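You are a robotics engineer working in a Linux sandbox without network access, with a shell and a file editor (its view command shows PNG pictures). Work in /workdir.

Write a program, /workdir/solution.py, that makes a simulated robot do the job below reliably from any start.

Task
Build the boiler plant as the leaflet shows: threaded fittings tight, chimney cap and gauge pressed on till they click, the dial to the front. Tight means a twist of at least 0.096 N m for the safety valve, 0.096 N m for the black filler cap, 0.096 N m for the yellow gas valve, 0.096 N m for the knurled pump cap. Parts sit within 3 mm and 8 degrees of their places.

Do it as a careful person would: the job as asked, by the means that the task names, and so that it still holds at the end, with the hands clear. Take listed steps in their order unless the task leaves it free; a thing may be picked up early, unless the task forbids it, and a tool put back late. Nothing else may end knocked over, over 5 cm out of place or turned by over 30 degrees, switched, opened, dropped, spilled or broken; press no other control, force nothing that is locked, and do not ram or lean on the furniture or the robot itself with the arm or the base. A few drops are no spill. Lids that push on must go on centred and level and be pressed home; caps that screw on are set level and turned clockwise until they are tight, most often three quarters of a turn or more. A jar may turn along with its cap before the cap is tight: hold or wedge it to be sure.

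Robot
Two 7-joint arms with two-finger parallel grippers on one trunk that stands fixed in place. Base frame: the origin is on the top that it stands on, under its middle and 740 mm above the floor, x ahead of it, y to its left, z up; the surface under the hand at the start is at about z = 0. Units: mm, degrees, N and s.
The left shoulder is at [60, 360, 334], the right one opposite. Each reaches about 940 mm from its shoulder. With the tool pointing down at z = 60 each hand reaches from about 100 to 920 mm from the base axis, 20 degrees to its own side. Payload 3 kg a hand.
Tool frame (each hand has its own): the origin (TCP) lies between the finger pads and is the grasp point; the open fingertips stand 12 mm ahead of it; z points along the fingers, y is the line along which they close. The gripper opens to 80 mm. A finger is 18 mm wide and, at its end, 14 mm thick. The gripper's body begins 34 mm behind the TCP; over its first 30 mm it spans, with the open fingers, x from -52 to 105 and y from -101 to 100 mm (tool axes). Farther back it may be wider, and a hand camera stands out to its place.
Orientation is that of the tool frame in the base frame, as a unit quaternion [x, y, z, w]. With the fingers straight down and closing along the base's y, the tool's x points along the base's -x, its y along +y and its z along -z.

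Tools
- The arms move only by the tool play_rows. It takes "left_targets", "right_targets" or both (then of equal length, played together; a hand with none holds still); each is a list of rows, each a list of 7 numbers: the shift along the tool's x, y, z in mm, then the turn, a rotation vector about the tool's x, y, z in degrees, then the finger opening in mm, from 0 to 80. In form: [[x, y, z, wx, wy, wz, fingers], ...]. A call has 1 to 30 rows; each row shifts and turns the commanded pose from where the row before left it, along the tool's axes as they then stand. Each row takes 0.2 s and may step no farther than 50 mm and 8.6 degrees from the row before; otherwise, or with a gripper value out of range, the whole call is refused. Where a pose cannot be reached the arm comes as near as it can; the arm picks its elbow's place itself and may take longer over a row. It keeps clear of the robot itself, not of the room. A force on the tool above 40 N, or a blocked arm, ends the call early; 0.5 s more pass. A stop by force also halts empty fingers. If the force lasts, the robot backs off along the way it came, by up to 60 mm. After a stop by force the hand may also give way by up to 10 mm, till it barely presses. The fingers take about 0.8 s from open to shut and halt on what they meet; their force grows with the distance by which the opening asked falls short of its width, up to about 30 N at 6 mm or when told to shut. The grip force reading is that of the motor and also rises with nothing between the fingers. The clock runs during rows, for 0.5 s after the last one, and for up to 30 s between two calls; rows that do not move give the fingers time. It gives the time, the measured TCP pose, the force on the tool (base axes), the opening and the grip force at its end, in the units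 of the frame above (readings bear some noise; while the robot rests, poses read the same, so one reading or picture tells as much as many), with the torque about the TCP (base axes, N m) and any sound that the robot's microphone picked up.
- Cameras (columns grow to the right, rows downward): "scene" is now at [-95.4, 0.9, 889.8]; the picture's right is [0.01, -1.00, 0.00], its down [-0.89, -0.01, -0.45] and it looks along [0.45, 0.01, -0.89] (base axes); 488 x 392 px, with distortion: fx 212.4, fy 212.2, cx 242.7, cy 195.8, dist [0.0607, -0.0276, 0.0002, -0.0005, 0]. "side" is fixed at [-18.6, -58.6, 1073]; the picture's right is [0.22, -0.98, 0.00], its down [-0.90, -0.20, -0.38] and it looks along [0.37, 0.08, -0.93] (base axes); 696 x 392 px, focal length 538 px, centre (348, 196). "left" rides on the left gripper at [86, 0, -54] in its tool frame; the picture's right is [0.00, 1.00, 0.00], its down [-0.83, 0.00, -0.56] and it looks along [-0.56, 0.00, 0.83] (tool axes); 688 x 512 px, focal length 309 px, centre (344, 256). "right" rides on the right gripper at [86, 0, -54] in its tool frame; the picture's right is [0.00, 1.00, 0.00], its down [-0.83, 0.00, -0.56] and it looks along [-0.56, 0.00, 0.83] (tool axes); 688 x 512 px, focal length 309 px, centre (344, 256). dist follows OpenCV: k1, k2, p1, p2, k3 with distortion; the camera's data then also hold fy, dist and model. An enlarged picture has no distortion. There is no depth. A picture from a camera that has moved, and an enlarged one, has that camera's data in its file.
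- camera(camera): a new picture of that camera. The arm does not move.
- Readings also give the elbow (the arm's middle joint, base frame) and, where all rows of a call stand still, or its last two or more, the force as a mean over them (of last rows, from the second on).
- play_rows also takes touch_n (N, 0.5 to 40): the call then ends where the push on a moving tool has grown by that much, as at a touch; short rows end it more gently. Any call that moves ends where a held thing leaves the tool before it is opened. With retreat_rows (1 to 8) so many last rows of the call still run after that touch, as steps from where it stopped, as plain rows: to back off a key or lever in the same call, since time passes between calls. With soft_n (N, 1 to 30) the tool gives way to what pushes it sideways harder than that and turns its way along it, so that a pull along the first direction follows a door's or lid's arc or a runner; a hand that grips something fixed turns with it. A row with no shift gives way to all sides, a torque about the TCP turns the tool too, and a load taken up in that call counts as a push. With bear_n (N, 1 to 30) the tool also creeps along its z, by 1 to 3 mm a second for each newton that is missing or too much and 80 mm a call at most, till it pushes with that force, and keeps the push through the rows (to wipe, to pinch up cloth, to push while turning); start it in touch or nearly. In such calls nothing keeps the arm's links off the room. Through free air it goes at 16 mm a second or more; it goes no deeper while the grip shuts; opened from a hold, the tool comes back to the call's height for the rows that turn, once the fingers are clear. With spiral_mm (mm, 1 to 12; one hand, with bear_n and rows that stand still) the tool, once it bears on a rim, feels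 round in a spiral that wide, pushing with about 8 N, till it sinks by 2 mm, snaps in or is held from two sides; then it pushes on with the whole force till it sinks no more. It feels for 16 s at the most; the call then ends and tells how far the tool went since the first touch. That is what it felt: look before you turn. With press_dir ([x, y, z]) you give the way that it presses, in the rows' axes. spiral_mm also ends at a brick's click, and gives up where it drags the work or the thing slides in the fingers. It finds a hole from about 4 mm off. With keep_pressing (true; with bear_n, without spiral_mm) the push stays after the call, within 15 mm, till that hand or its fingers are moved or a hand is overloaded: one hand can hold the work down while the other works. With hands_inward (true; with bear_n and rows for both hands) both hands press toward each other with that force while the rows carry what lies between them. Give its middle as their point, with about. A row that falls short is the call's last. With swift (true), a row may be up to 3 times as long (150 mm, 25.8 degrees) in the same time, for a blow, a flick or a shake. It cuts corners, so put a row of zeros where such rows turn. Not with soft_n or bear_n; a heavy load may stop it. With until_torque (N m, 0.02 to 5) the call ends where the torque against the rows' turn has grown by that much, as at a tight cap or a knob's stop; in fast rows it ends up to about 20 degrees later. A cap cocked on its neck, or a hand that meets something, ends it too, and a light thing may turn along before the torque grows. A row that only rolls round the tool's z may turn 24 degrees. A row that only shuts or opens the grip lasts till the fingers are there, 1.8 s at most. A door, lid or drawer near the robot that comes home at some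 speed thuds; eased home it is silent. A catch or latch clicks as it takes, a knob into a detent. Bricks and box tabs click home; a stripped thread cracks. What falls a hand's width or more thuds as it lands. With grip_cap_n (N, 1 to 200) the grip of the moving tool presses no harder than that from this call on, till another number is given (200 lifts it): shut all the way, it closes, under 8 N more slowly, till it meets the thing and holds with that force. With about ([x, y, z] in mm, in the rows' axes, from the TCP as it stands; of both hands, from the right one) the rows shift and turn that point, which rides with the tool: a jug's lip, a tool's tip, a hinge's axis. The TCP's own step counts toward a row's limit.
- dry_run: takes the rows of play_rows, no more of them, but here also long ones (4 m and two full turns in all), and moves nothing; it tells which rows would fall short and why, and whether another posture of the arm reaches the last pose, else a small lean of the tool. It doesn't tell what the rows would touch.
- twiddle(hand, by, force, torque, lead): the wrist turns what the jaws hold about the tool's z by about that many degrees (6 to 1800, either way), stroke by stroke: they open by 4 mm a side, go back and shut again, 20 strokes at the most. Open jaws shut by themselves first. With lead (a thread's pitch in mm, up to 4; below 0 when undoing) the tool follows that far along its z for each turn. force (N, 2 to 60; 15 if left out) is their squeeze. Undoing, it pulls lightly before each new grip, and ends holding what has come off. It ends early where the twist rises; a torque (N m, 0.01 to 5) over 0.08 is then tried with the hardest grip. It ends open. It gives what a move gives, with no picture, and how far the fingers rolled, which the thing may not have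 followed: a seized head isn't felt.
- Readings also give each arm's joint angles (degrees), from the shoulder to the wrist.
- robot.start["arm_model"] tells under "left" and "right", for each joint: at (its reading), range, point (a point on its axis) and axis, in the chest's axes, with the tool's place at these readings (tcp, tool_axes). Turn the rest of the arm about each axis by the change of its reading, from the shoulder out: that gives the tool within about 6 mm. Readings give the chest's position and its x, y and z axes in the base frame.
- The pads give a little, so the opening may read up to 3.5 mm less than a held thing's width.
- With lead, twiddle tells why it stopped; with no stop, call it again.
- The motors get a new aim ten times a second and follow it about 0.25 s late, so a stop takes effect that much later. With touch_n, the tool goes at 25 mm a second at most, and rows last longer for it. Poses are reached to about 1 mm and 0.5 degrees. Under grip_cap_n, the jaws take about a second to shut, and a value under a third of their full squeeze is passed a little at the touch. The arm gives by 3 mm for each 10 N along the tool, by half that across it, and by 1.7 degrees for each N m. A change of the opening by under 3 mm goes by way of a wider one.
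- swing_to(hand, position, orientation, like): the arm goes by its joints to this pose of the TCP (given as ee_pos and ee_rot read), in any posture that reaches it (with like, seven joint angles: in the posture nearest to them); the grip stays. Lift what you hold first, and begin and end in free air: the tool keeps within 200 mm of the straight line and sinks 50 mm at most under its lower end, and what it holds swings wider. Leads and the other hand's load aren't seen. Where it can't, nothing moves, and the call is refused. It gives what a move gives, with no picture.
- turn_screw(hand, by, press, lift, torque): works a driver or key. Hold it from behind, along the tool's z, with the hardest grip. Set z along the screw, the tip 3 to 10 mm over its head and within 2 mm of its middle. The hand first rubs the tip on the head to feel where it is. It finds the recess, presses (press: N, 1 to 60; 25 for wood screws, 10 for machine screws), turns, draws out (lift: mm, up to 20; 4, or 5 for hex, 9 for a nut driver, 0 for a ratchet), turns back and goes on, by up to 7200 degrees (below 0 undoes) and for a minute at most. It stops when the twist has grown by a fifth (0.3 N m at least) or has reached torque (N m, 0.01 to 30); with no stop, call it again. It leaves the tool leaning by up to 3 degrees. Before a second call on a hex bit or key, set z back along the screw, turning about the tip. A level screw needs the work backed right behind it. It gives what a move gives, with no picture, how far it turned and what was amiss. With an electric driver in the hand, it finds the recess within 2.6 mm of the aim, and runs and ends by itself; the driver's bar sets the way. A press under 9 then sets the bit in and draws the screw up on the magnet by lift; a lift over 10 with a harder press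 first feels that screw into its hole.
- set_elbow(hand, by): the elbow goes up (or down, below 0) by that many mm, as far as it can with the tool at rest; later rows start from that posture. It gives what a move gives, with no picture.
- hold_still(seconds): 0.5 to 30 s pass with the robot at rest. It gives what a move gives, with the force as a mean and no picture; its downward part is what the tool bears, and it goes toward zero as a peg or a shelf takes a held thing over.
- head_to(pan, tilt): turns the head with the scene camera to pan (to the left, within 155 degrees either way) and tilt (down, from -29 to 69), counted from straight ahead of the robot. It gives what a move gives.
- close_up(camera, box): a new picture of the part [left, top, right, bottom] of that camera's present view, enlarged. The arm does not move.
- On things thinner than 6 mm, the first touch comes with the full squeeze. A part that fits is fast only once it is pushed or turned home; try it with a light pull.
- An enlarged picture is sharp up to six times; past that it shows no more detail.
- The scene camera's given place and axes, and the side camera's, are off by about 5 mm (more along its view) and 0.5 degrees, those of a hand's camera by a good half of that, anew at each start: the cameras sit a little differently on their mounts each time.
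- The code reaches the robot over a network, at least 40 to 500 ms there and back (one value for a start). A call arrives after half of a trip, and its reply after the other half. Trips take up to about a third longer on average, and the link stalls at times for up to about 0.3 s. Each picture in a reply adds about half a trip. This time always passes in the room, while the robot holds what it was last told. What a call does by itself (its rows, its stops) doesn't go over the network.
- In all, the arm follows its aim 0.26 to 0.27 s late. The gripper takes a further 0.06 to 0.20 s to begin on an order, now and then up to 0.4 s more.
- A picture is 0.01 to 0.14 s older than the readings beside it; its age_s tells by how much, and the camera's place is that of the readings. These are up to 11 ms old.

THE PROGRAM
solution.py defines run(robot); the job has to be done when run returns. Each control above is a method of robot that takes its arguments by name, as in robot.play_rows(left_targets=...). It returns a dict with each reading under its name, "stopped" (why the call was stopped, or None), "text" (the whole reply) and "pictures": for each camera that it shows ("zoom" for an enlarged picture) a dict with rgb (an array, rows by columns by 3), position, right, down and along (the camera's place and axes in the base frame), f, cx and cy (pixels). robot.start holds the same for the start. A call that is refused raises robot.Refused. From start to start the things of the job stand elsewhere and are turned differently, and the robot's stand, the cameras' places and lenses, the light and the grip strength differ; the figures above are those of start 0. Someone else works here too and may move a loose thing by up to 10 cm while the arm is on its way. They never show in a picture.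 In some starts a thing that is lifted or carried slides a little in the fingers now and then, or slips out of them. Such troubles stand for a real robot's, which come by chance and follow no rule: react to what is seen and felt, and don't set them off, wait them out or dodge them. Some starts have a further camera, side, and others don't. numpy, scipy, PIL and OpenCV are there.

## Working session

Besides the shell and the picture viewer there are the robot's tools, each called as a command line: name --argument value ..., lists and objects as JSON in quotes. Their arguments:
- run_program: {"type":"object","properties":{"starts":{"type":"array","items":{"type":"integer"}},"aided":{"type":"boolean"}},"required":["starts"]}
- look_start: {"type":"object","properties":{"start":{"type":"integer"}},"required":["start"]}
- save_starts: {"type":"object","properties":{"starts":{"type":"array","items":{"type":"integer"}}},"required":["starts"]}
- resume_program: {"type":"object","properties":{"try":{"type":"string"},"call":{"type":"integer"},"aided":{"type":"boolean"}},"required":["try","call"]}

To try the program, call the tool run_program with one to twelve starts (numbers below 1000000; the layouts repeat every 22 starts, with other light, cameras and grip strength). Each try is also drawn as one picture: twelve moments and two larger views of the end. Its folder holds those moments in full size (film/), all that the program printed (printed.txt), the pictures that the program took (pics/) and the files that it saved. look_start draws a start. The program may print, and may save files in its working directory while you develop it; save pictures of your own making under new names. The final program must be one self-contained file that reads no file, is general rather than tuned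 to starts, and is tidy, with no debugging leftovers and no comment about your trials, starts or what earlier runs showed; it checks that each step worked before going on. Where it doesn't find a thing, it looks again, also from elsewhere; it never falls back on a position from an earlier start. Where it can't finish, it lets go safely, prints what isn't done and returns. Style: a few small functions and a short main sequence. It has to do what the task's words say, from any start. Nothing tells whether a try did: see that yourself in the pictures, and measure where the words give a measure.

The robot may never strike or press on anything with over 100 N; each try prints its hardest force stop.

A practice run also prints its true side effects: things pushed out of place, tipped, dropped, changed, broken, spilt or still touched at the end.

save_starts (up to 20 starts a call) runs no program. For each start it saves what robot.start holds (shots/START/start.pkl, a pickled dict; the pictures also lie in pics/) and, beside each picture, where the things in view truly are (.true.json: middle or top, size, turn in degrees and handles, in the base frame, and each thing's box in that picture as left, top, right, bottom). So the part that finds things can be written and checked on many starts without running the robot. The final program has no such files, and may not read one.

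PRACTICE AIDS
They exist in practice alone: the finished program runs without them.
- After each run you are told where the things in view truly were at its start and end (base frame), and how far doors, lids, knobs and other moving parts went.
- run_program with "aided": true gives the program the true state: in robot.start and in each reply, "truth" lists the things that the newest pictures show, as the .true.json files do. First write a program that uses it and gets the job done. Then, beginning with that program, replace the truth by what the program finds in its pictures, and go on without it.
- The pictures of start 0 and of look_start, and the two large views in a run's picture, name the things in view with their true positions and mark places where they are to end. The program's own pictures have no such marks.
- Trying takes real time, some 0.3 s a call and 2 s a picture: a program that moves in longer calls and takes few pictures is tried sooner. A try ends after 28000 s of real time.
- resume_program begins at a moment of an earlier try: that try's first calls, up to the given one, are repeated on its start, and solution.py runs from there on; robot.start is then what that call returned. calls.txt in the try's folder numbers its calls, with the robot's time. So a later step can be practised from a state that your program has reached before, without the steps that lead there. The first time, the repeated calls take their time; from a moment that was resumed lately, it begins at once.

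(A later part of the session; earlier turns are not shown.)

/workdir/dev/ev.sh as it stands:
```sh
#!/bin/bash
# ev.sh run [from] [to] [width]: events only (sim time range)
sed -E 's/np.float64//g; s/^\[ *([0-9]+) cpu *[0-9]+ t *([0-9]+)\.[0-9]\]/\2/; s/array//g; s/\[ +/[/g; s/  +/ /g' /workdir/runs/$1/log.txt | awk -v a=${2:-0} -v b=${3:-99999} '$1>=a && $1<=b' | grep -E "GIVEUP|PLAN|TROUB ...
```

run_program --starts '[22,24,26,27,30,31,32,34,35,37,40,41]'

```text
start 22: the program ran to its end; ended at 2983 s after 1309 calls; force stops 0; side effects: none; picture: runs/028_start22/film.png
truly, at the start (base frame, mm): boiler bedplate middle [380.0, 0.0, 7.0], turned -90.0 degrees; ceramic burner middle [328.0, 331.0, 34.0], turned -78.0 degrees; boiler saddle middle [209.0, 385.0, 33.0], turned -59.0 degrees; boiler saddle middle [161.0, 154.0, 23.0], turned 131.0 degrees; copper boiler middle [479.0, 322.0, 47.0], turned -78.0 degrees; steam dome middle [154.0, -150.0, 15.0], turned 99.0 degrees; black chimney middle [270.0, 191.0, 40.0], turned -78.0 degrees; red gas tank middle [355.0, 454.0, 31.0], turned -19.0 degrees; blue water tank middle [167.0, 248.0, 24.0], turned -126.0 degrees; hand pump middle [405.0, 352.0, 34.0], turned -78.0 degrees; wing valve middle [177.0, -283.0, 10.0], turned -138.0 degrees; pump ram middle [387.0, -352.0, 34.0], turned -9.0 degrees; yellow gas pipe middle [351.0, 123.0, 15.0], turned 99.0 degrees; white feed pipe middle [501.0, -32.0, 21.0], turned -104.0 degrees; blue water pipe middle [486.0, -315.0, 20.0], turned 166.0 degrees; safety valve middle [379.0, -473.0, 22.0], turned -77.0 degrees
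truly, at the end (base frame, mm): boiler bedplate middle [380.0, 0.0, 7.0], turned -90.0 degrees; ceramic burner middle [408.0, 0.0, 32.0], turned -90.0 degrees; boiler saddle middle [425.0, -102.0, 31.0], turned 90.0 degrees; boiler saddle middle [425.0, 101.0, 31.0], turned 90.0 degrees; copper boiler middle [417.0, -1.0, 79.0], turned -90.0 degrees; steam dome middle [425.0, -10.0, 116.0], turned 132.0 degrees; black chimney middle [426.0, 67.0, 132.0], turned 84.0 degrees; red gas tank middle [326.0, 82.0, 39.0], turned -89.0 degrees; blue water tank middle [322.0, -113.0, 32.0], turned -51.0 degrees; hand pump middle [322.0, -25.0, 32.0], turned -90.0 degrees; wing valve middle [322.0, -18.0, 39.0], turned -35.0 degrees; pump ram middle [322.0, -47.0, 52.0], turned -108.0 degrees; yellow gas pipe middle [354.0, 56.0, 69.0], turned -180.0 degrees; white feed pipe middle [354.0, 18.0, 69.0], turned 180.0 degrees; blue water pipe middle [322.0, -91.0, 69.0], turned 89.0 degrees; safety valve middle [425.0, 27.0, 123.0], turned 63.0 degrees
The boiler plant is built.

start 24: the program ran to its end; ended at 2656 s after 1369 calls; force stops 1, the hardest at 40 N; side effects: none; picture: runs/028_start24/film.png
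truly, at the start (base frame, mm): boiler bedplate middle [255.0, 99.0, 7.0], turned 22.0 degrees; ceramic burner middle [318.0, 445.0, 34.0], turned -73.0 degrees; boiler saddle middle [174.0, 346.0, 23.0], turned 11.0 degrees; boiler saddle middle [161.0, 434.0, 23.0], turned 27.0 degrees; copper boiler middle [469.0, 450.0, 47.0], turned -73.0 degrees; steam dome middle [417.0, -214.0, 25.0], turned -44.0 degrees; black chimney middle [273.0, 301.0, 40.0], turned -73.0 degrees; red gas tank middle [378.0, 322.0, 41.0], turned 23.0 degrees; blue water tank middle [490.0, 196.0, 24.0], turned -83.0 degrees; hand pump middle [392.0, 473.0, 34.0], turned -73.0 degrees; wing valve middle [465.0, 2.0, 10.0], turned -50.0 degrees; pump ram middle [158.0, -90.0, 24.0], turned -29.0 degrees; yellow gas pipe middle [260.0, 45.0, 29.0], turned -179.0 degrees; white feed pipe middle [291.0, -23.0, 21.0], turned 88.0 degrees; blue water pipe middle [593.0, -190.0, 21.0], turned -164.0 degrees; safety valve middle [517.0, -127.0, 32.0], turned -80.0 degrees
truly, at the end (base frame, mm): boiler bedplate middle [255.0, 99.0, 7.0], turned 22.0 degrees; ceramic burner middle [245.0, 124.0, 32.0], turned 21.0 degrees; boiler saddle middle [333.0, 178.0, 31.0], turned -158.0 degrees; boiler saddle middle [143.0, 103.0, 31.0], turned 22.0 degrees; copper boiler middle [242.0, 132.0, 79.0], turned 22.0 degrees; steam dome middle [247.0, 144.0, 116.0], turned -40.0 degrees; black chimney middle [176.0, 115.0, 132.0], turned 108.0 degrees; red gas tank middle [199.0, 19.0, 39.0], turned 22.0 degrees; blue water tank middle [381.0, 86.0, 32.0], turned -63.0 degrees; hand pump middle [299.0, 54.0, 32.0], turned 21.0 degrees; pump ram middle [319.0, 61.0, 52.0], turned -76.0 degrees; yellow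 gas pipe middle [213.0, 53.0, 69.0], turned 114.0 degrees; white feed pipe middle [247.0, 67.0, 69.0], turned 112.0 degrees; blue water pipe middle [361.0, 78.0, 69.0], turned 22.0 degrees; safety valve middle [212.0, 130.0, 123.0], turned -5.0 degrees; black filler cap middle [280.0, 156.0, 111.0], turned -29.0 degrees
The boiler plant is built.

start 26: the program ran to its end; ended at 1133 s after 623 calls; force stops 0; side effects: none; picture: runs/028_start26/film.png
truly, at the start (base frame, mm): boiler bedplate middle [380.0, 0.0, 7.0], turned -90.0 degrees; ceramic burner middle [329.0, 340.0, 34.0], turned -81.0 degrees; boiler saddle middle [156.0, 96.0, 23.0], turned -125.0 degrees; boiler saddle middle [259.0, 18.0, 23.0], turned -16.0 degrees; copper boiler middle [479.0, 322.0, 47.0], turned -81.0 degrees; steam dome middle [173.0, -367.0, 15.0], turned 145.0 degrees; black chimney middle [245.0, 193.0, 40.0], turned -53.0 degrees; red gas tank middle [590.0, 293.0, 31.0], turned 67.0 degrees; blue water tank middle [417.0, 227.0, 34.0], turned -81.0 degrees; hand pump middle [162.0, 237.0, 27.0], turned -145.0 degrees; wing valve middle [566.0, -284.0, 10.0], turned -60.0 degrees; pump ram middle [411.0, -218.0, 34.0], turned 177.0 degrees; yellow gas pipe middle [304.0, -167.0, 21.0], turned -12.0 degrees; white feed pipe middle [502.0, -398.0, 31.0], turned -175.0 degrees; blue water pipe middle [339.0, -343.0, 31.0], turned 122.0 degrees; safety valve middle [293.0, -91.0, 30.0], turned 16.0 degrees
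truly, at the end (base frame, mm): boiler bedplate middle [380.0, 0.0, 7.0], turned -90.0 degrees; ceramic burner middle [407.0, 0.0, 32.0], turned -90.0 degrees; boiler saddle middle [395.0, 387.0, 20.0], turned 98.0 degrees; boiler saddle middle [425.0, -102.0, 31.0], turned -90.0 degrees; copper boiler middle [318.0, -95.0, 60.0], turned -10.0 degrees; steam dome middle [173.0, -367.0, 15.0], turned 145.0 degrees; black chimney middle [245.0, 193.0, 40.0], turned -53.0 degrees; red gas tank middle [590.0, 293.0, 31.0], turned 67.0 degrees; blue water tank middle [417.0, 227.0, 34.0], turned -81.0 degrees; hand pump middle [162.0, 237.0, 27.0], turned -145.0 degrees; wing valve middle [566.0, -284.0, 10.0], turned -60.0 degrees; pump ram middle [411.0, -218.0, 34.0], turned 177.0 degrees; yellow gas pipe middle [304.0, -167.0, 21.0], turned -12.0 degrees; white feed pipe middle [502.0, -398.0, 31.0], turned -175.0 degrees; blue water pipe middle [339.0, -343.0, 31.0], turned 122.0 degrees; safety valve middle [231.0, -245.0, 33.0], turned -141.0 degrees
Stopped: dev limit
Not done: left saddle, boiler, filler cap, safety valve, chimney, dome, gauge, chimney cap, pump, water tank, gas tank, wing valve, pump cap, gas valve, pump ram, yellow pipe, white pipe, blue pipe

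start 27: the program ran to its end; ended at 2695 s after 1306 calls; force stops 0; side effects: none; picture: runs/028_start27/film.png
truly, at the start (base frame, mm): boiler bedplate middle [321.0, 84.0, 7.0], turned -15.0 degrees; ceramic burner middle [328.0, 431.0, 34.0], turned -78.0 degrees; boiler saddle middle [185.0, 339.0, 10.0], turned -129.0 degrees; boiler saddle middle [412.0, 263.0, 23.0], turned -88.0 degrees; copper boiler middle [479.0, 422.0, 47.0], turned -78.0 degrees; steam dome middle [170.0, -158.0, 15.0], turned 170.0 degrees; black chimney middle [270.0, 291.0, 40.0], turned -78.0 degrees; red gas tank middle [167.0, 475.0, 36.0], turned 90.0 degrees; blue water tank middle [349.0, 298.0, 34.0], turned 68.0 degrees; hand pump middle [587.0, 414.0, 24.0], turned -102.0 degrees; pump ram middle [592.0, -186.0, 24.0], turned -91.0 degrees; yellow gas pipe middle [222.0, -18.0, 21.0], turned 95.0 degrees; white feed pipe middle [396.0, -258.0, 31.0], turned -80.0 degrees; blue water pipe middle [318.0, -185.0, 31.0], turned -168.0 degrees; safety valve middle [176.0, 130.0, 22.0], turned -34.0 degrees; black filler cap middle [288.0, -233.0, 20.0], turned -3.0 degrees
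truly, at the end (base frame, mm): boiler bedplate middle [321.0, 83.0, 7.0], turned -15.0 degrees; ceramic burner middle [327.0, 110.0, 32.0], turned -15.0 degrees; boiler saddle middle [430.0, 100.0, 31.0], turned 165.0 degrees; boiler saddle middle [233.0, 153.0, 31.0], turned 165.0 degrees; copper boiler middle [329.0, 118.0, 79.0], turned -15.0 degrees; steam dome middle [340.0, 124.0, 116.0], turned 133.0 degrees; black chimney middle [266.0, 144.0, 132.0], turned 72.0 degrees; red gas tank middle [227.0, 53.0, 39.0], turned -14.0 degrees; blue water tank middle [415.0, -2.0, 32.0], turned -6.0 degrees; hand pump middle [329.0, 21.0, 32.0], turned -15.0 degrees; pump ram middle [350.0, 16.0, 52.0], turned 76.0 degrees; yellow gas pipe middle [260.0, 72.0, 69.0], turned 75.0 degrees; white feed pipe middle [295.0, 63.0, 69.0], turned -105.0 degrees; blue water pipe middle [394.0, 4.0, 69.0], turned 165.0 degrees; safety valve middle [305.0, 134.0, 123.0], turned 80.0 degrees; black filler cap middle [375.0, 115.0, 111.0], turned 87.0 degrees
The boiler plant is built.

start 30: the program ran to its end; ended at 2882 s after 1417 calls; force stops 0; side effects: none; picture: runs/028_start30/film.png
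truly, at the start (base frame, mm): boiler bedplate middle [380.0, -50.0, 7.0], turned -90.0 degrees; ceramic burner middle [328.0, 281.0, 34.0], turned -78.0 degrees; boiler saddle middle [200.0, 369.0, 28.0], turned 169.0 degrees; boiler saddle middle [175.0, 255.0, 28.0], turned 81.0 degrees; copper boiler middle [479.0, 272.0, 47.0], turned -78.0 degrees; steam dome middle [252.0, -128.0, 15.0], turned 167.0 degrees; black chimney middle [284.0, 114.0, 40.0], turned -79.0 degrees; red gas tank middle [183.0, 185.0, 35.0], turned 146.0 degrees; blue water tank middle [182.0, 40.0, 24.0], turned -124.0 degrees; hand pump middle [405.0, 302.0, 34.0], turned -78.0 degrees; wing valve middle [435.0, -180.0, 18.0], turned 12.0 degrees; pump ram middle [569.0, -395.0, 24.0], turned -96.0 degrees; yellow gas pipe middle [435.0, -321.0, 31.0], turned 60.0 degrees; white feed pipe middle [518.0, -423.0, 17.0], turned -40.0 degrees; blue water pipe middle [275.0, -523.0, 21.0], turned -17.0 degrees; safety valve middle [160.0, -213.0, 22.0], turned 127.0 degrees
truly, at the end (base frame, mm): boiler bedplate middle [380.0, -50.0, 7.0], turned -90.0 degrees; ceramic burner middle [407.0, -49.0, 32.0], turned -90.0 degrees; boiler saddle middle [425.0, 52.0, 31.0], turned 90.0 degrees; boiler saddle middle [425.0, -152.0, 31.0], turned 90.0 degrees; copper boiler middle [416.0, -50.0, 79.0], turned -90.0 degrees; steam dome middle [425.0, -58.0, 116.0], turned 146.0 degrees; black chimney middle [425.0, 18.0, 132.0], turned 53.0 degrees; red gas tank middle [325.0, 32.0, 39.0], turned -90.0 degrees; blue water tank middle [322.0, -163.0, 32.0], turned 172.0 degrees; hand pump middle [322.0, -75.0, 32.0], turned -89.0 degrees; wing valve middle [322.0, -66.0, 39.0], turned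 -101.0 degrees; pump ram middle [322.0, -95.0, 52.0], turned 163.0 degrees; yellow gas pipe middle [352.0, 6.0, 69.0], turned -180.0 degrees; white feed pipe middle [353.0, -31.0, 69.0], turned 0.0 degrees; blue water pipe middle [322.0, -141.0, 69.0], turned -91.0 degrees; safety valve middle [425.0, -22.0, 123.0], turned -148.0 degrees
The boiler plant is built.

start 31: the program ran to its end; ended at 2503 s after 1310 calls; force stops 0; side effects: none; picture: runs/028_start31/film.png
truly, at the start (base frame, mm): boiler bedplate middle [380.0, 150.0, 7.0], turned -90.0 degrees; boiler saddle middle [246.0, 190.0, 23.0], turned -18.0 degrees; boiler saddle middle [222.0, 350.0, 33.0], turned 100.0 degrees; copper boiler middle [479.0, 472.0, 47.0], turned -78.0 degrees; steam dome middle [208.0, 49.0, 15.0], turned -83.0 degrees; black chimney middle [300.0, 339.0, 40.0], turned 17.0 degrees; red gas tank middle [201.0, 310.0, 31.0], turned 45.0 degrees; blue water tank middle [580.0, 497.0, 24.0], turned -162.0 degrees; hand pump middle [309.0, 556.0, 34.0], turned -143.0 degrees; wing valve middle [412.0, -263.0, 20.0], turned -65.0 degrees; pump ram middle [144.0, -140.0, 24.0], turned -172.0 degrees; yellow gas pipe middle [381.0, -142.0, 31.0], turned -28.0 degrees; white feed pipe middle [488.0, -285.0, 21.0], turned 39.0 degrees; blue water pipe middle [572.0, -110.0, 21.0], turned 77.0 degrees; safety valve middle [461.0, 138.0, 30.0], turned -80.0 degrees; black filler cap middle [256.0, -179.0, 19.0], turned -162.0 degrees
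truly, at the end (base frame, mm): boiler bedplate middle [380.0, 150.0, 7.0], turned -90.0 degrees; ceramic burner middle [408.0, 149.0, 32.0], turned -90.0 degrees; boiler saddle middle [425.0, 47.0, 31.0], turned 90.0 degrees; boiler saddle middle [425.0, 251.0, 31.0], turned -90.0 degrees; copper boiler middle [416.0, 149.0, 79.0], turned -90.0 degrees; steam dome middle [424.0, 140.0, 116.0], turned -55.0 degrees; black chimney middle [425.0, 217.0, 132.0], turned 131.0 degrees; red gas tank middle [326.0, 232.0, 39.0], turned -89.0 degrees; blue water tank middle [322.0, 37.0, 32.0], turned -99.0 degrees; hand pump middle [322.0, 125.0, 32.0], turned -90.0 degrees; wing valve middle [322.0, 133.0, 39.0], turned 19.0 degrees; pump ram middle [322.0, 104.0, 52.0], turned 156.0 degrees; yellow gas pipe middle [353.0, 205.0, 69.0], turned 180.0 degrees; white feed pipe middle [353.0, 169.0, 69.0], turned -1.0 degrees; blue water pipe middle [323.0, 59.0, 69.0], turned 89.0 degrees; safety valve middle [424.0, 177.0, 123.0], turned -66.0 degrees
The boiler plant is built.

start 32: the program ran to its end; ended at 3083 s after 1406 calls; force stops 0; side effects: none; picture: runs/028_start32/film.png
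truly, at the start (base frame, mm): boiler bedplate middle [380.0, 50.0, 7.0], turned -90.0 degrees; ceramic burner middle [328.0, 381.0, 34.0], turned -78.0 degrees; boiler saddle middle [201.0, 404.0, 33.0], turned 41.0 degrees; boiler saddle middle [203.0, 319.0, 31.0], turned -105.0 degrees; copper boiler middle [479.0, 372.0, 47.0], turned -78.0 degrees; steam dome middle [347.0, -413.0, 15.0], turned -23.0 degrees; black chimney middle [311.0, 218.0, 40.0], turned 59.0 degrees; red gas tank middle [150.0, 88.0, 31.0], turned 177.0 degrees; blue water tank middle [209.0, 167.0, 24.0], turned -146.0 degrees; hand pump middle [405.0, 402.0, 34.0], turned -78.0 degrees; wing valve middle [231.0, -5.0, 10.0], turned -52.0 degrees; pump ram middle [418.0, -415.0, 24.0], turned -19.0 degrees; yellow gas pipe middle [444.0, -206.0, 31.0], turned 98.0 degrees; white feed pipe middle [181.0, -263.0, 21.0], turned -86.0 degrees; blue water pipe middle [192.0, -334.0, 7.0], turned -138.0 degrees; safety valve middle [363.0, 70.0, 30.0], turned 137.0 degrees
truly, at the end (base frame, mm): boiler bedplate middle [380.0, 50.0, 7.0], turned -90.0 degrees; ceramic burner middle [407.0, 49.0, 32.0], turned -90.0 degrees; boiler saddle middle [425.0, -52.0, 31.0], turned -90.0 degrees; boiler saddle middle [425.0, 151.0, 31.0], turned 90.0 degrees; copper boiler middle [416.0, 49.0, 79.0], turned -90.0 degrees; steam dome middle [424.0, 41.0, 116.0], turned -176.0 degrees; black chimney middle [424.0, 117.0, 132.0], turned -139.0 degrees; red gas tank middle [326.0, 132.0, 39.0], turned -90.0 degrees; blue water tank middle [322.0, -63.0, 32.0], turned -84.0 degrees; hand pump middle [322.0, 25.0, 32.0], turned -90.0 degrees; wing valve middle [322.0, 32.0, 39.0], turned -70.0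 degrees; pump ram middle [322.0, 4.0, 52.0], turned 114.0 degrees; yellow gas pipe middle [352.0, 106.0, 69.0], turned 0.0 degrees; white feed pipe middle [354.0, 63.0, 69.0], turned -170.0 degrees; blue water pipe middle [192.0, -334.0, 7.0], turned -138.0 degrees; safety valve middle [424.0, 77.0, 123.0], turned 173.0 degrees
Stopped: dev limit
Not done: gauge, white pipe, blue pipe

start 34: the program ran to its end; ended at 2952 s after 1594 calls; force stops 0; side effects: none; picture: runs/028_start34/film.png
truly, at the start (base frame, mm): boiler bedplate middle [330.0, 0.0, 7.0], turned -90.0 degrees; ceramic burner middle [278.0, 332.0, 34.0], turned -79.0 degrees; boiler saddle middle [147.0, 213.0, 23.0], turned 33.0 degrees; boiler saddle middle [165.0, 269.0, 33.0], turned 50.0 degrees; copper boiler middle [429.0, 321.0, 47.0], turned -79.0 degrees; steam dome middle [265.0, -449.0, 15.0], turned -29.0 degrees; black chimney middle [219.0, 193.0, 40.0], turned -79.0 degrees; red gas tank middle [303.0, 187.0, 41.0], turned -70.0 degrees; blue water tank middle [125.0, 88.0, 24.0], turned -41.0 degrees; hand pump middle [177.0, 450.0, 24.0], turned -103.0 degrees; wing valve middle [423.0, -452.0, 10.0], turned -160.0 degrees; yellow gas pipe middle [101.0, -11.0, 21.0], turned -63.0 degrees; white feed pipe middle [375.0, -166.0, 30.0], turned -103.0 degrees; blue water pipe middle [340.0, -433.0, 11.0], turned 85.0 degrees; safety valve middle [415.0, -218.0, 32.0], turned -17.0 degrees; black filler cap middle [225.0, -331.0, 20.0], turned -169.0 degrees
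truly, at the end (base frame, mm): boiler bedplate middle [330.0, 0.0, 7.0], turned -90.0 degrees; ceramic burner middle [357.0, 0.0, 32.0], turned -90.0 degrees; boiler saddle middle [375.0, 102.0, 31.0], turned 90.0 degrees; boiler saddle middle [375.0, -102.0, 31.0], turned 90.0 degrees; copper boiler middle [366.0, 0.0, 79.0], turned -90.0 degrees; steam dome middle [374.0, -9.0, 116.0], turned -1.0 degrees; black chimney middle [375.0, 67.0, 132.0], turned 27.0 degrees; red gas tank middle [276.0, 82.0, 39.0], turned -89.0 degrees; blue water tank middle [272.0, -113.0, 32.0], turned -165.0 degrees; hand pump middle [272.0, -25.0, 32.0], turned -90.0 degrees; yellow gas pipe middle [303.0, 56.0, 69.0], turned 0.0 degrees; white feed pipe middle [303.0, 18.0, 69.0], turned -180.0 degrees; blue water pipe middle [350.0, 390.0, 31.0], turned 0.0 degrees; safety valve middle [375.0, 28.0, 123.0], turned 35.0 degrees; black filler cap middle [375.0, -45.0, 111.0], turned -97.0 degrees; copper chimney cap middle [375.0, 67.0, 161.0], turned -2.0 degrees
Stopped: dev limit
Not done: blue pipe

start 35: the program ran to its end; ended at 2985 s after 1385 calls; force stops 0; side effects: none; picture: runs/028_start35/film.png
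truly, at the start (base frame, mm): boiler bedplate middle [380.0, 100.0, 7.0], turned -90.0 degrees; ceramic burner middle [328.0, 431.0, 34.0], turned -78.0 degrees; boiler saddle middle [204.0, 435.0, 33.0], turned 46.0 degrees; copper boiler middle [479.0, 422.0, 47.0], turned -78.0 degrees; steam dome middle [422.0, -208.0, 25.0], turned 22.0 degrees; black chimney middle [270.0, 291.0, 40.0], turned -78.0 degrees; red gas tank middle [172.0, 104.0, 31.0], turned -65.0 degrees; blue water tank middle [248.0, 122.0, 24.0], turned 88.0 degrees; hand pump middle [236.0, 327.0, 34.0], turned 96.0 degrees; wing valve middle [405.0, -325.0, 10.0], turned -85.0 degrees; pump ram middle [192.0, -96.0, 24.0], turned 70.0 degrees; yellow gas pipe middle [157.0, 0.0, 21.0], turned 171.0 degrees; white feed pipe middle [206.0, -205.0, 16.0], turned -108.0 degrees; blue water pipe middle [355.0, -22.0, 29.0], turned -136.0 degrees; safety valve middle [243.0, -21.0, 22.0], turned -29.0 degrees; black filler cap middle [248.0, -202.0, 21.0], turned -78.0 degrees
truly, at the end (base frame, mm): boiler bedplate middle [380.0, 100.0, 7.0], turned -90.0 degrees; ceramic burner middle [407.0, 101.0, 32.0], turned -90.0 degrees; boiler saddle middle [426.0, 203.0, 31.0], turned -90.0 degrees; boiler saddle middle [426.0, -2.0, 31.0], turned 90.0 degrees; copper boiler middle [417.0, 101.0, 79.0], turned -90.0 degrees; steam dome middle [426.0, 92.0, 116.0], turned -129.0 degrees; black chimney middle [426.0, 169.0, 132.0], turned -9.0 degrees; red gas tank middle [326.0, 182.0, 39.0], turned -90.0 degrees; blue water tank middle [322.0, -13.0, 32.0], turned -156.0 degrees; hand pump middle [322.0, 76.0, 32.0], turned -90.0 degrees; wing valve middle [322.0, 83.0, 39.0], turned 124.0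 degrees; pump ram middle [323.0, 54.0, 52.0], turned -127.0 degrees; yellow gas pipe middle [353.0, 156.0, 69.0], turned 1.0 degrees; white feed pipe middle [355.0, 120.0, 69.0], turned 1.0 degrees; blue water pipe middle [322.0, 10.0, 69.0], turned 89.0 degrees; safety valve middle [426.0, 129.0, 123.0], turned -8.0 degrees
The boiler plant is built.

start 37: the program ran to its end; ended at 3028 s after 1546 calls; force stops 0; side effects: none; picture: runs/028_start37/film.png
truly, at the start (base frame, mm): boiler bedplate middle [380.0, -50.0, 7.0], turned -90.0 degrees; ceramic burner middle [328.0, 281.0, 34.0], turned -78.0 degrees; boiler saddle middle [192.0, 251.0, 30.0], turned -103.0 degrees; boiler saddle middle [137.0, 117.0, 23.0], turned 71.0 degrees; copper boiler middle [479.0, 272.0, 47.0], turned -78.0 degrees; steam dome middle [429.0, -381.0, 25.0], turned -178.0 degrees; black chimney middle [270.0, 141.0, 40.0], turned -78.0 degrees; red gas tank middle [144.0, -55.0, 31.0], turned 170.0 degrees; blue water tank middle [200.0, 30.0, 24.0], turned 80.0 degrees; hand pump middle [405.0, 302.0, 34.0], turned -78.0 degrees; wing valve middle [389.0, -214.0, 10.0], turned 148.0 degrees; pump ram middle [270.0, -512.0, 24.0], turned -56.0 degrees; yellow gas pipe middle [290.0, -160.0, 12.0], turned 93.0 degrees; white feed pipe middle [493.0, -130.0, 21.0], turned -126.0 degrees; blue water pipe middle [411.0, -119.0, 29.0], turned -137.0 degrees; safety valve middle [182.0, -335.0, 12.0], turned -169.0 degrees
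truly, at the end (base frame, mm): boiler bedplate middle [380.0, -50.0, 7.0], turned -90.0 degrees; ceramic burner middle [407.0, -50.0, 32.0], turned -90.0 degrees; boiler saddle middle [426.0, 52.0, 31.0], turned -90.0 degrees; boiler saddle middle [425.0, -152.0, 31.0], turned -90.0 degrees; copper boiler middle [417.0, -51.0, 79.0], turned -90.0 degrees; steam dome middle [426.0, -60.0, 116.0], turned -34.0 degrees; black chimney middle [426.0, 17.0, 132.0], turned -113.0 degrees; red gas tank middle [326.0, 32.0, 39.0], turned -89.0 degrees; blue water tank middle [323.0, -163.0, 32.0], turned 147.0 degrees; hand pump middle [323.0, -75.0, 32.0], turned -90.0 degrees; wing valve middle [323.0, -67.0, 39.0], turned 169.0 degrees; pump ram middle [323.0, -96.0, 52.0], turned 102.0 degrees; yellow gas pipe middle [354.0, 6.0, 69.0], turned 180.0 degrees; white feed pipe middle [355.0, -32.0, 69.0], turned 0.0 degrees; blue water pipe middle [323.0, -142.0, 69.0], turned -90.0 degrees; safety valve middle [426.0, -23.0, 123.0], turned 3.0 degrees
The boiler plant is built.

start 40: the program ran to its end; ended at 2800 s after 1302 calls; force stops 0; side effects: none; picture: runs/028_start40/film.png
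truly, at the start (base frame, mm): boiler bedplate middle [331.0, 158.0, 7.0], turned 170.0 degrees; ceramic burner middle [328.0, 481.0, 34.0], turned -78.0 degrees; boiler saddle middle [142.0, 499.0, 23.0], turned -92.0 degrees; boiler saddle middle [251.0, 368.0, 33.0], turned 83.0 degrees; copper boiler middle [479.0, 472.0, 47.0], turned -78.0 degrees; steam dome middle [444.0, -189.0, 25.0], turned 133.0 degrees; black chimney middle [270.0, 341.0, 40.0], turned -78.0 degrees; red gas tank middle [338.0, 607.0, 31.0], turned 104.0 degrees; blue water tank middle [422.0, 373.0, 34.0], turned -78.0 degrees; hand pump middle [405.0, 502.0, 34.0], turned -78.0 degrees; pump ram middle [421.0, -254.0, 34.0], turned -54.0 degrees; yellow gas pipe middle [168.0, -217.0, 21.0], turned 14.0 degrees; white feed pipe middle [317.0, 271.0, 11.0], turned -2.0 degrees; blue water pipe middle [467.0, -317.0, 21.0], turned 13.0 degrees; safety valve middle [285.0, 128.0, 30.0], turned -101.0 degrees; black filler cap middle [251.0, -192.0, 20.0], turned 152.0 degrees
truly, at the end (base frame, mm): boiler bedplate middle [331.0, 158.0, 7.0], turned 170.0 degrees; ceramic burner middle [327.0, 132.0, 32.0], turned 170.0 degrees; boiler saddle middle [424.0, 96.0, 31.0], turned -10.0 degrees; boiler saddle middle [223.0, 133.0, 31.0], turned -10.0 degrees; copper boiler middle [325.0, 123.0, 79.0], turned 170.0 degrees; steam dome middle [314.0, 115.0, 116.0], turned -93.0 degrees; black chimney middle [390.0, 102.0, 132.0], turned 16.0 degrees; red gas tank middle [421.0, 197.0, 39.0], turned 169.0 degrees; blue water tank middle [230.0, 235.0, 32.0], turned 5.0 degrees; hand pump middle [317.0, 220.0, 32.0], turned 170.0 degrees; pump ram middle [296.0, 224.0, 52.0], turned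 -50.0 degrees; yellow gas pipe middle [391.0, 176.0, 69.0], turned 81.0 degrees; white feed pipe middle [354.0, 181.0, 69.0], turned -100.0 degrees; blue water pipe middle [252.0, 231.0, 69.0], turned -10.0 degrees; safety valve middle [351.0, 109.0, 123.0], turned -151.0 degrees; black filler cap middle [279.0, 122.0, 111.0], turned -155.0 degrees
The boiler plant is built.

start 41: the program ran to its end; ended at 2663 s after 1361 calls; force stops 0; side effects: none; picture: runs/028_start41/film.png
truly, at the start (base frame, mm): boiler bedplate middle [339.0, -80.0, 7.0], turned 0.0 degrees; ceramic burner middle [313.0, 289.0, 34.0], turned -80.0 degrees; boiler saddle middle [179.0, 142.0, 23.0], turned -140.0 degrees; boiler saddle middle [313.0, 108.0, 29.0], turned -161.0 degrees; copper boiler middle [463.0, 274.0, 47.0], turned -80.0 degrees; steam dome middle [413.0, -381.0, 25.0], turned 175.0 degrees; black chimney middle [250.0, 151.0, 40.0], turned -80.0 degrees; red gas tank middle [220.0, 425.0, 31.0], turned 105.0 degrees; blue water tank middle [403.0, 96.0, 24.0], turned -159.0 degrees; hand pump middle [144.0, 235.0, 24.0], turned -135.0 degrees; wing valve middle [197.0, -301.0, 20.0], turned 124.0 degrees; pump ram middle [489.0, -191.0, 24.0], turned 160.0 degrees; yellow gas pipe middle [432.0, -201.0, 21.0], turned -164.0 degrees; white feed pipe middle [419.0, -127.0, 29.0], turned 133.0 degrees; blue water pipe middle [288.0, -521.0, 21.0], turned 178.0 degrees; safety valve middle [340.0, 32.0, 22.0], turned 92.0 degrees
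truly, at the end (base frame, mm): boiler bedplate middle [339.0, -80.0, 7.0], turned 0.0 degrees; ceramic burner middle [339.0, -52.0, 32.0], turned 0.0 degrees; boiler saddle middle [441.0, -34.0, 31.0], turned 0.0 degrees; boiler saddle middle [237.0, -34.0, 31.0], turned 180.0 degrees; copper boiler middle [338.0, -43.0, 79.0], turned 0.0 degrees; steam dome middle [347.0, -35.0, 116.0], turned 44.0 degrees; black chimney middle [271.0, -34.0, 132.0], turned 114.0 degrees; red gas tank middle [257.0, -134.0, 39.0], turned 1.0 degrees; blue water tank middle [452.0, -138.0, 32.0], turned 99.0 degrees; hand pump middle [364.0, -137.0, 32.0], turned 0.0 degrees; wing valve middle [356.0, -137.0, 39.0], turned 56.0 degrees; pump ram middle [385.0, -137.0, 52.0], turned 45.0 degrees; yellow gas pipe middle [283.0, -108.0, 69.0], turned 90.0 degrees; white feed pipe middle [319.0, -105.0, 69.0], turned -89.0 degrees; blue water pipe middle [430.0, -138.0, 69.0], turned 179.0 degrees; safety valve middle [310.0, -34.0, 123.0], turned 68.0 degrees
The boiler plant is built.
```

```bash
cd /workdir; cp solution.py bak/solution_028.py; ls runs/028_start22 runs/028_start22/film; for n in 22 24 27 30 31 35 37 40 41; do echo "== $n"; dev/ev.sh 028_start$n 0 99999 120 | grep -v "PLAN" | head -30; done
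```

```text
runs/028_start22:
calls.txt
film
film.png
log.txt
pics
printed.txt
solution.py
states
views

runs/028_start22/film:
00_0s.png
01_53s.png
02_171s.png
03_276s.png
04_429s.png
05_666s.png
06_1018s.png
07_1265s.png
08_1563s.png
09_1930s.png
10_2637s.png
11_2983s.png
== 22
120 CHECKPOINT 72 None None rss 239
483 spiral right saddle [-0.48 0.96 -0.47]
1563 spiral pump [0.14 0.49 0.62]
1649 spiral water tank [-0.53 -0.05 0.48]
1732 spiral gas tank [0.8 1.13 1.66]
1930 spiral pump cap [-0.61 0.61 -0.05]
2967 CHECK plate d[-0.28 0.2 -0. ] tilt 0.0 yaw 0.0
== 24
100 CHECKPOINT 72 None None rss 242
172 spiral gas valve [-0.58 -0.28 -0.3 ]
518 spiral burner [-1.41 -0.92 -0.14]
581 spiral boiler [-1.26 -0.23 1.39]
1212 spiral gauge [0.1 0.27 0.05]
1410 spiral water tank [-0.65 0.64 0.76]
1480 spiral gas tank [0.39 -0.1 0.41]
1612 spiral pump cap [0.2 0.54 -0.12]
2305 spiral pump ram [0.22 2.33 0.16]
2372 spiral yellow pipe [1.33 0.19 -0.09]
2442 spiral white pipe [3.11 -0.58 -4.75]
2484 DRY left 13 0 [295. 145. 310.] (row 10: meet the other arm; 20.0 mm and 3.0 degrees; no clear posture reaches the l
2484 DRY left 16 70 [295. 145. 310.] (row 10: meet the other arm; 24.0 mm and 4.0 degrees; no clear posture reaches the 
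2484 DRY left 20 150 [295. 145. 310.] (row 11: meet the other arm; 21.0 mm and 3.0 degrees; no clear posture reaches the
2504 spiral blue pipe [3.85 1.07 1.7 ]
2516 SITS NOT blue pipe 0.43 [0.32 0.12 2.96] [1.65 -5.58 -0.09]
2572 spiral blue pipe [-0.73 -3.67 0.23]
2600 CHECK plate d[-1.26 -0.54 -0. ] tilt 0.0 yaw -0.0
2600 SITS NOT dome 0.22 [1.22 0.63 -0.92] [0.45 -0.98 0. ]
2611 SITS NOT gauge 0.24 [0.47 1.75 -0.61] [2.73 -0.29 2.18]
2618 SITS NOT gauge 0.24 [0.22 0.68 -0.77] [1.54 -0.34 0.7 ]
2640 CHECK plate d[0.25 -0.07 -0. ] tilt 0.0 yaw 0.0
== 27
106 CHECKPOINT 72 None None rss 241
297 spiral yellow pipe [0.26 -0.56 0.1 ]
371 spiral left saddle [-0.09 -1.2 0.08]
454 spiral right saddle [-0.82 -0.74 -0.8 ]
597 spiral boiler [-0.75 -0.78 1.27]
1204 spiral dome [-2.17 -1.25 0.32]
1505 spiral water tank [-0.14 1.29 0.11]
1533 DRY left 12 0 [160. 464. 49.] (row 12: joint 4 at its end (1 is at the shoulder); 21.0 mm and 0.0 degrees; another 
1533 DRY left 15 70 [160. 464. 49.] (row 15: joint 4, 7 at its end (1 is at the shoulder); 9.0 mm and 0.0 degrees; anoth
1533 DRY left 19 150 [160. 464. 49.] (row 19: joint 4, 7 at its end (1 is at the shoulder); 11.0 mm and 0.0 degrees; ano
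1634 spiral gas tank [0.39 -0.05 0.27]
2679 CHECK plate d[-0.81 -1.86 -0. ] tilt 0.0 yaw 0.1
== 30
108 CHECKPOINT 72 None None rss 242
198 spiral wing valve [-0.58 0.5 0.46]
201 DRY left 22 0 [292. -130. 141.] (row 3: meet the other arm; 8.0 mm and 0.0 degrees; another posture of the arm reach
287 DRY right 19 0 [207. 371. 43.] (row 15: meet the other arm; 76.0 mm and 9.0 degrees; no clear posture reaches the la
287 DRY right 19 70 [207. 371. 43.] (row 15: meet the other arm; 86.0 mm and 12.0 degrees; no clear posture reaches the 
287 DRY right 20 150 [207. 371. 43.] (row 15: meet the other arm; 43.0 mm and 7.0 degrees; no clear posture reaches the 
335 spiral left saddle [-0.69 -1.09 -1.41]
585 DRY left 18 0 [261. -371. 29.] (row 15: meet the other arm; 29.0 mm and 2.0 degrees; no clear posture reaches the la
585 DRY left 18 70 [261. -371. 29.] (row 15: meet the other arm; 38.0 mm and 0.0 degrees; no clear posture reaches the l
585 DRY left 17 150 [261. -371. 29.] (row 14: meet the other arm; 40.0 mm and 0.0 degrees; no clear posture reaches the 
585 DRY left 20 0 [258. -369. 32.] (row 17: meet the other arm; 15.0 mm and 3.0 degrees; another posture of the arm reac
585 DRY left 21 70 [258. -369. 32.] (row 18: meet the other arm; 12.0 mm and 1.0 degrees; another posture of the arm rea
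585 DRY left 23 150 [258. -369. 32.] (row 20: meet the other arm; 17.0 mm and 0.0 degrees; another posture of the arm re
585 DRY right 16 0 [260. -372. 29.] (row 10: joint 4 at its end (1 is at the shoulder); 17.0 mm and 2.0 degrees; another
585 DRY right 19 70 [260. -372. 29.] (row 13: joint 4 at its end (1 is at the shoulder); 37.0 mm and 1.0 degrees; anothe
585 DRY right 22 150 [260. -372. 29.] (row 16: joint 4 at its end (1 is at the shoulder); 44.0 mm and 0.0 degrees; anoth
1107 TROUBLE the dome LOST
1108 STOP row 1: the held thing left the tool; 
1138 CHECK plate d[-0.4 -0.12 -0. ] tilt 0.0 yaw 0.1
1168 SEARCHED dome [253. -128. 0.] [252. -130. 15.] 0.57 0.83
1337 DRY left 23 0 [277. -459. 30.] (row 23: meet the robot's body; 5.0 mm and 0.0 degrees; no clear posture reaches the
1337 DRY left 24 70 [277. -459. 30.] (row 24: meet the robot's body; 7.0 mm and 0.0 degrees; no clear posture reaches th
1337 DRY left 26 150 [277. -459. 30.] (row 26: meet the robot's body; 8.0 mm and 0.0 degrees; no clear posture reaches t
1617 spiral gas tank [-0.68 -0.03 0.96]
1693 spiral wing valve [-4.72 1.49 0.62]
1751 STOP row 8: the held thing left the tool; 
1751 TROUBLE the pump cap LOST
1784 CHECK plate d[-0.17 -0.15 -0. ] tilt 0.0 yaw -0.1
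1807 SEARCHED pump cap [285. -364. 0.] [295. -435. 22.] 0.51 0.70
2863 CHECK plate d[0.06 -0.02 0. ] tilt 0.0 yaw -0.0
== 31
95 CHECKPOINT 72 None None rss 243
202 DRY right 17 0 [405. 252. 39.] (row 5: meet the other arm; 2.0 mm and 4.0 degrees; another posture of the arm reache
237 spiral left saddle [-0.49 -0.91 -0.07]
263 TROUBLE the right saddle LOST
280 CHECK plate d[-0.22 -0.57 0. ] tilt 0.0 yaw -0.1
302 SEARCHED right saddle [245. 190. 0.] [245. 190. 23.] 0.48 0.79
359 spiral right saddle [-0.4 -0.11 -0.56]
401 STOP row 8: the held thing left the tool; 
401 TROUBLE the burner LOST
429 CHECK plate d[0.62 -0.92 0. ] tilt 0.0 yaw 0.1
449 SEARCHED burner [149. 556. 0.] [148. 554. 24.] 0.50 0.91
1586 spiral pump cap [0.63 1.07 -0.05]
2403 spiral white pipe [-0.1 1.44 -0.21]
2489 CHECK plate d[0.3 -1.34 -0. ] tilt 0.0 yaw -0.1
== 35
117 CHECKPOINT 72 None None rss 242
316 spiral left saddle [0.37 -2.3 -0.82]
365 STOP row 2: the held thing left the tool; 
365 TROUBLE the right saddle LOST
389 CHECK plate d[-0.36 -0.06 0. ] tilt 0.0 yaw -0.0
425 SEARCHED right saddle [426. -3. 0.] [425. -2. 30.] 0.40 0.42
493 spiral burner [0.33 0.66 0.91]
1441 STOP row 15: the held thing left the tool; 
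1441 TROUBLE the water tank LOST
1472 CHECK plate d[-0.93 -0.7 0. ] tilt 0.0 yaw -0.0
1505 SEARCHED water tank [311. 11. 0.] [273. 88. 22.] 0.45 0.80
1520 NOGRASP water tank [273. 88. 22.]
2728 spiral yellow pipe [0.24 -0.95 -3.37]
2858 spiral white pipe [1.16 3.21 -1.19]
2971 CHECK plate d[-0.49 -0.17 0. ] tilt 0.0 yaw -0.1
== 37
105 CHECKPOINT 72 None None rss 236
452 spiral right saddle [-0.37 0.64 -0.17]
508 STOP row 9: the held thing left the tool; 
508 TROUBLE the burner LOST
526 CHECK plate d[-0.22 -0.2 -0. ] tilt 0.0 yaw 0.1
559 SEARCHED burner [405. 64. 0.] [369. 99. 37.] 0.52 0.79
713 TROUBLE the filler cap LOST
746 CHECK plate d[0.13 0.04 0. ] tilt 0.0 yaw 0.0
765 SEARCHED filler cap [272. -397. 0.] [344. -445. 19.] 0.39 0.67
989 NOGRASP safety valve [182. -334. 12.]
1366 STOP row 9: the held thing left the tool; 
1366 TROUBLE the dome LOST
1386 CHECK plate d[0.07 0.04 -0. ] tilt 0.0 yaw -0.0
1413 SEARCHED dome [459. -158. 0.] [453. -323. 25.] 0.50 0.43
1464 spiral dome [-0.49 -2.67 0.08]
1544 DRY left 20 0 [270. -470. 29.] (row 20: meet the robot's body; 21.0 mm and 0.0 degrees; no clear posture reaches th
1544 DRY left 19 70 [270. -470. 29.] (row 19: meet the robot's body; 21.0 mm and 0.0 degrees; no clear posture reaches t
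1544 DRY left 19 150 [270. -470. 29.] (row 19: meet the robot's body; 21.0 mm and 0.0 degrees; no clear posture reaches 
1544 DRY left 24 0 [270. -470. 29.] (row 24: meet the robot's body; 17.0 mm and 0.0 degrees; no clear posture reaches th
1544 DRY left 25 70 [270. -470. 29.] (row 25: meet the robot's body; 18.0 mm and 0.0 degrees; no clear posture reaches t
1544 DRY left 27 150 [270. -470. 29.] (row 27: meet the robot's body; 21.0 mm and 0.0 degrees; no clear posture reaches 
1544 DRY right 22 0 [270. -470. 27.] (row 15: joint 4 at its end (1 is at the shoulder); 5.0 mm and 1.0 degrees; another
1544 DRY right 25 70 [270. -470. 27.] (row 17: meet the robot's body; 23.0 mm and 6.0 degrees; another posture of the ar
1544 DRY right 15 150 [270. -470. 27.] (row 11: meet the robot's body; 59.0 mm and 0.0 degrees; another posture of the a
1544 DRY right 22 0 [269. -471. 29.] (row 15: joint 4 at its end (1 is at the shoulder); 8.0 mm and 2.0 degrees; another
1544 DRY right 24 70 [269. -471. 29.] (row 16: joint 4 at its end (1 is at the shoulder); 23.0 mm and 7.0 degrees; anoth
1544 DRY right 15 150 [269. -471. 29.] (row 10: joint 4 at its end (1 is at the shoulder); 8.0 mm and 2.0 degrees; anoth
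1809 spiral gas tank [-1.01 -0.16 0.8 ]
1984 spiral wing valve [0.84 -2.33 -0.23]
2982 spiral blue pipe [1.4 -1.51 0.07]
== 40
114 CHECKPOINT 72 None None rss 243
453 spiral burner [0.17 0.89 0.14]
1246 spiral gauge [1.33 0.9 0.54]
1261 SITS NOT gauge 0.25 [0.53 0.68 -0.71] [1.7 -0.75 0.1 ]
1281 TROUBLE the gauge does not come away
1482 DRY right 17 0 [208. 149. 196.] (row 14: meet the other arm; 5.0 mm and 1.0 degrees; another posture of the arm rea
2512 spiral yellow pipe [0.63 0.69 -2.98]
2651 spiral white pipe [-3.09 1.92 -2.49]
2779 CHECK plate d[-0.06 0.3 -0. ] tilt 0.0 yaw 0.0
2779 SITS NOT gauge 0.31 [0.44 0.39 -0.58] [1.46 -0.39 -5.09]
== 41
104 CHECKPOINT 73 None None rss 241
457 spiral boiler [1.98 2.05 3.03]
498 spiral boiler [0.14 -0.27 0.92]
1130 spiral gauge [2.15 3.36 -0.78]
1145 SITS NOT gauge 0.24 [-0.87 -0.38 0.41] [0.34 1.32 0.32]
1183 spiral gauge [-0.3 1.09 -0.42]
1221 DRY left 24 0 [271. -465. 30.] (row 24: meet the robot's body; 10.0 mm and 0.0 degrees; no clear posture reaches th
1221 DRY left 25 70 [271. -465. 30.] (row 25: meet the robot's body; 10.0 mm and 0.0 degrees; no clear posture reaches t
1221 DRY left 26 150 [271. -465. 30.] (row 26: meet the robot's body; 12.0 mm and 0.0 degrees; no clear posture reaches 
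1221 DRY left 20 0 [271. -464. 29.] (row 20: meet the robot's body; 22.0 mm and 0.0 degrees; no clear posture reaches th
1221 DRY left 19 70 [271. -464. 29.] (row 19: meet the robot's body; 21.0 mm and 0.0 degrees; no clear posture reaches t
1221 DRY left 19 150 [271. -464. 29.] (row 19: meet the robot's body; 21.0 mm and 0.0 degrees; no clear posture reaches 
1460 DRY left 28 0 [249. -134. 38.] (row 25: meet the other arm; 26.0 mm and 1.0 degrees; another posture of the arm rea
1460 DRY left 29 70 [249. -134. 38.] (row 26: meet the other arm; 27.0 mm and 0.0 degrees; another posture of the arm re
1460 DRY left 18 150 [249. -134. 38.] (row 16: meet the other arm; 39.0 mm and 0.0 degrees; another posture of the arm r
1465 TROUBLE the gas tank LOST
1487 CHECK plate d[-0.57 -0.04 -0. ] tilt 0.0 yaw 0.1
1514 SEARCHED gas tank [220. 425. 0.] [285. 419. 31.] 0.45 0.56
1573 spiral gas tank [-1.17 0.04 0.85]
2555 spiral white pipe [-0.87 2.26 -0.12]
2652 CHECK plate d[-1.72 0.29 -0. ] tilt 0.0 yaw 0.0
```

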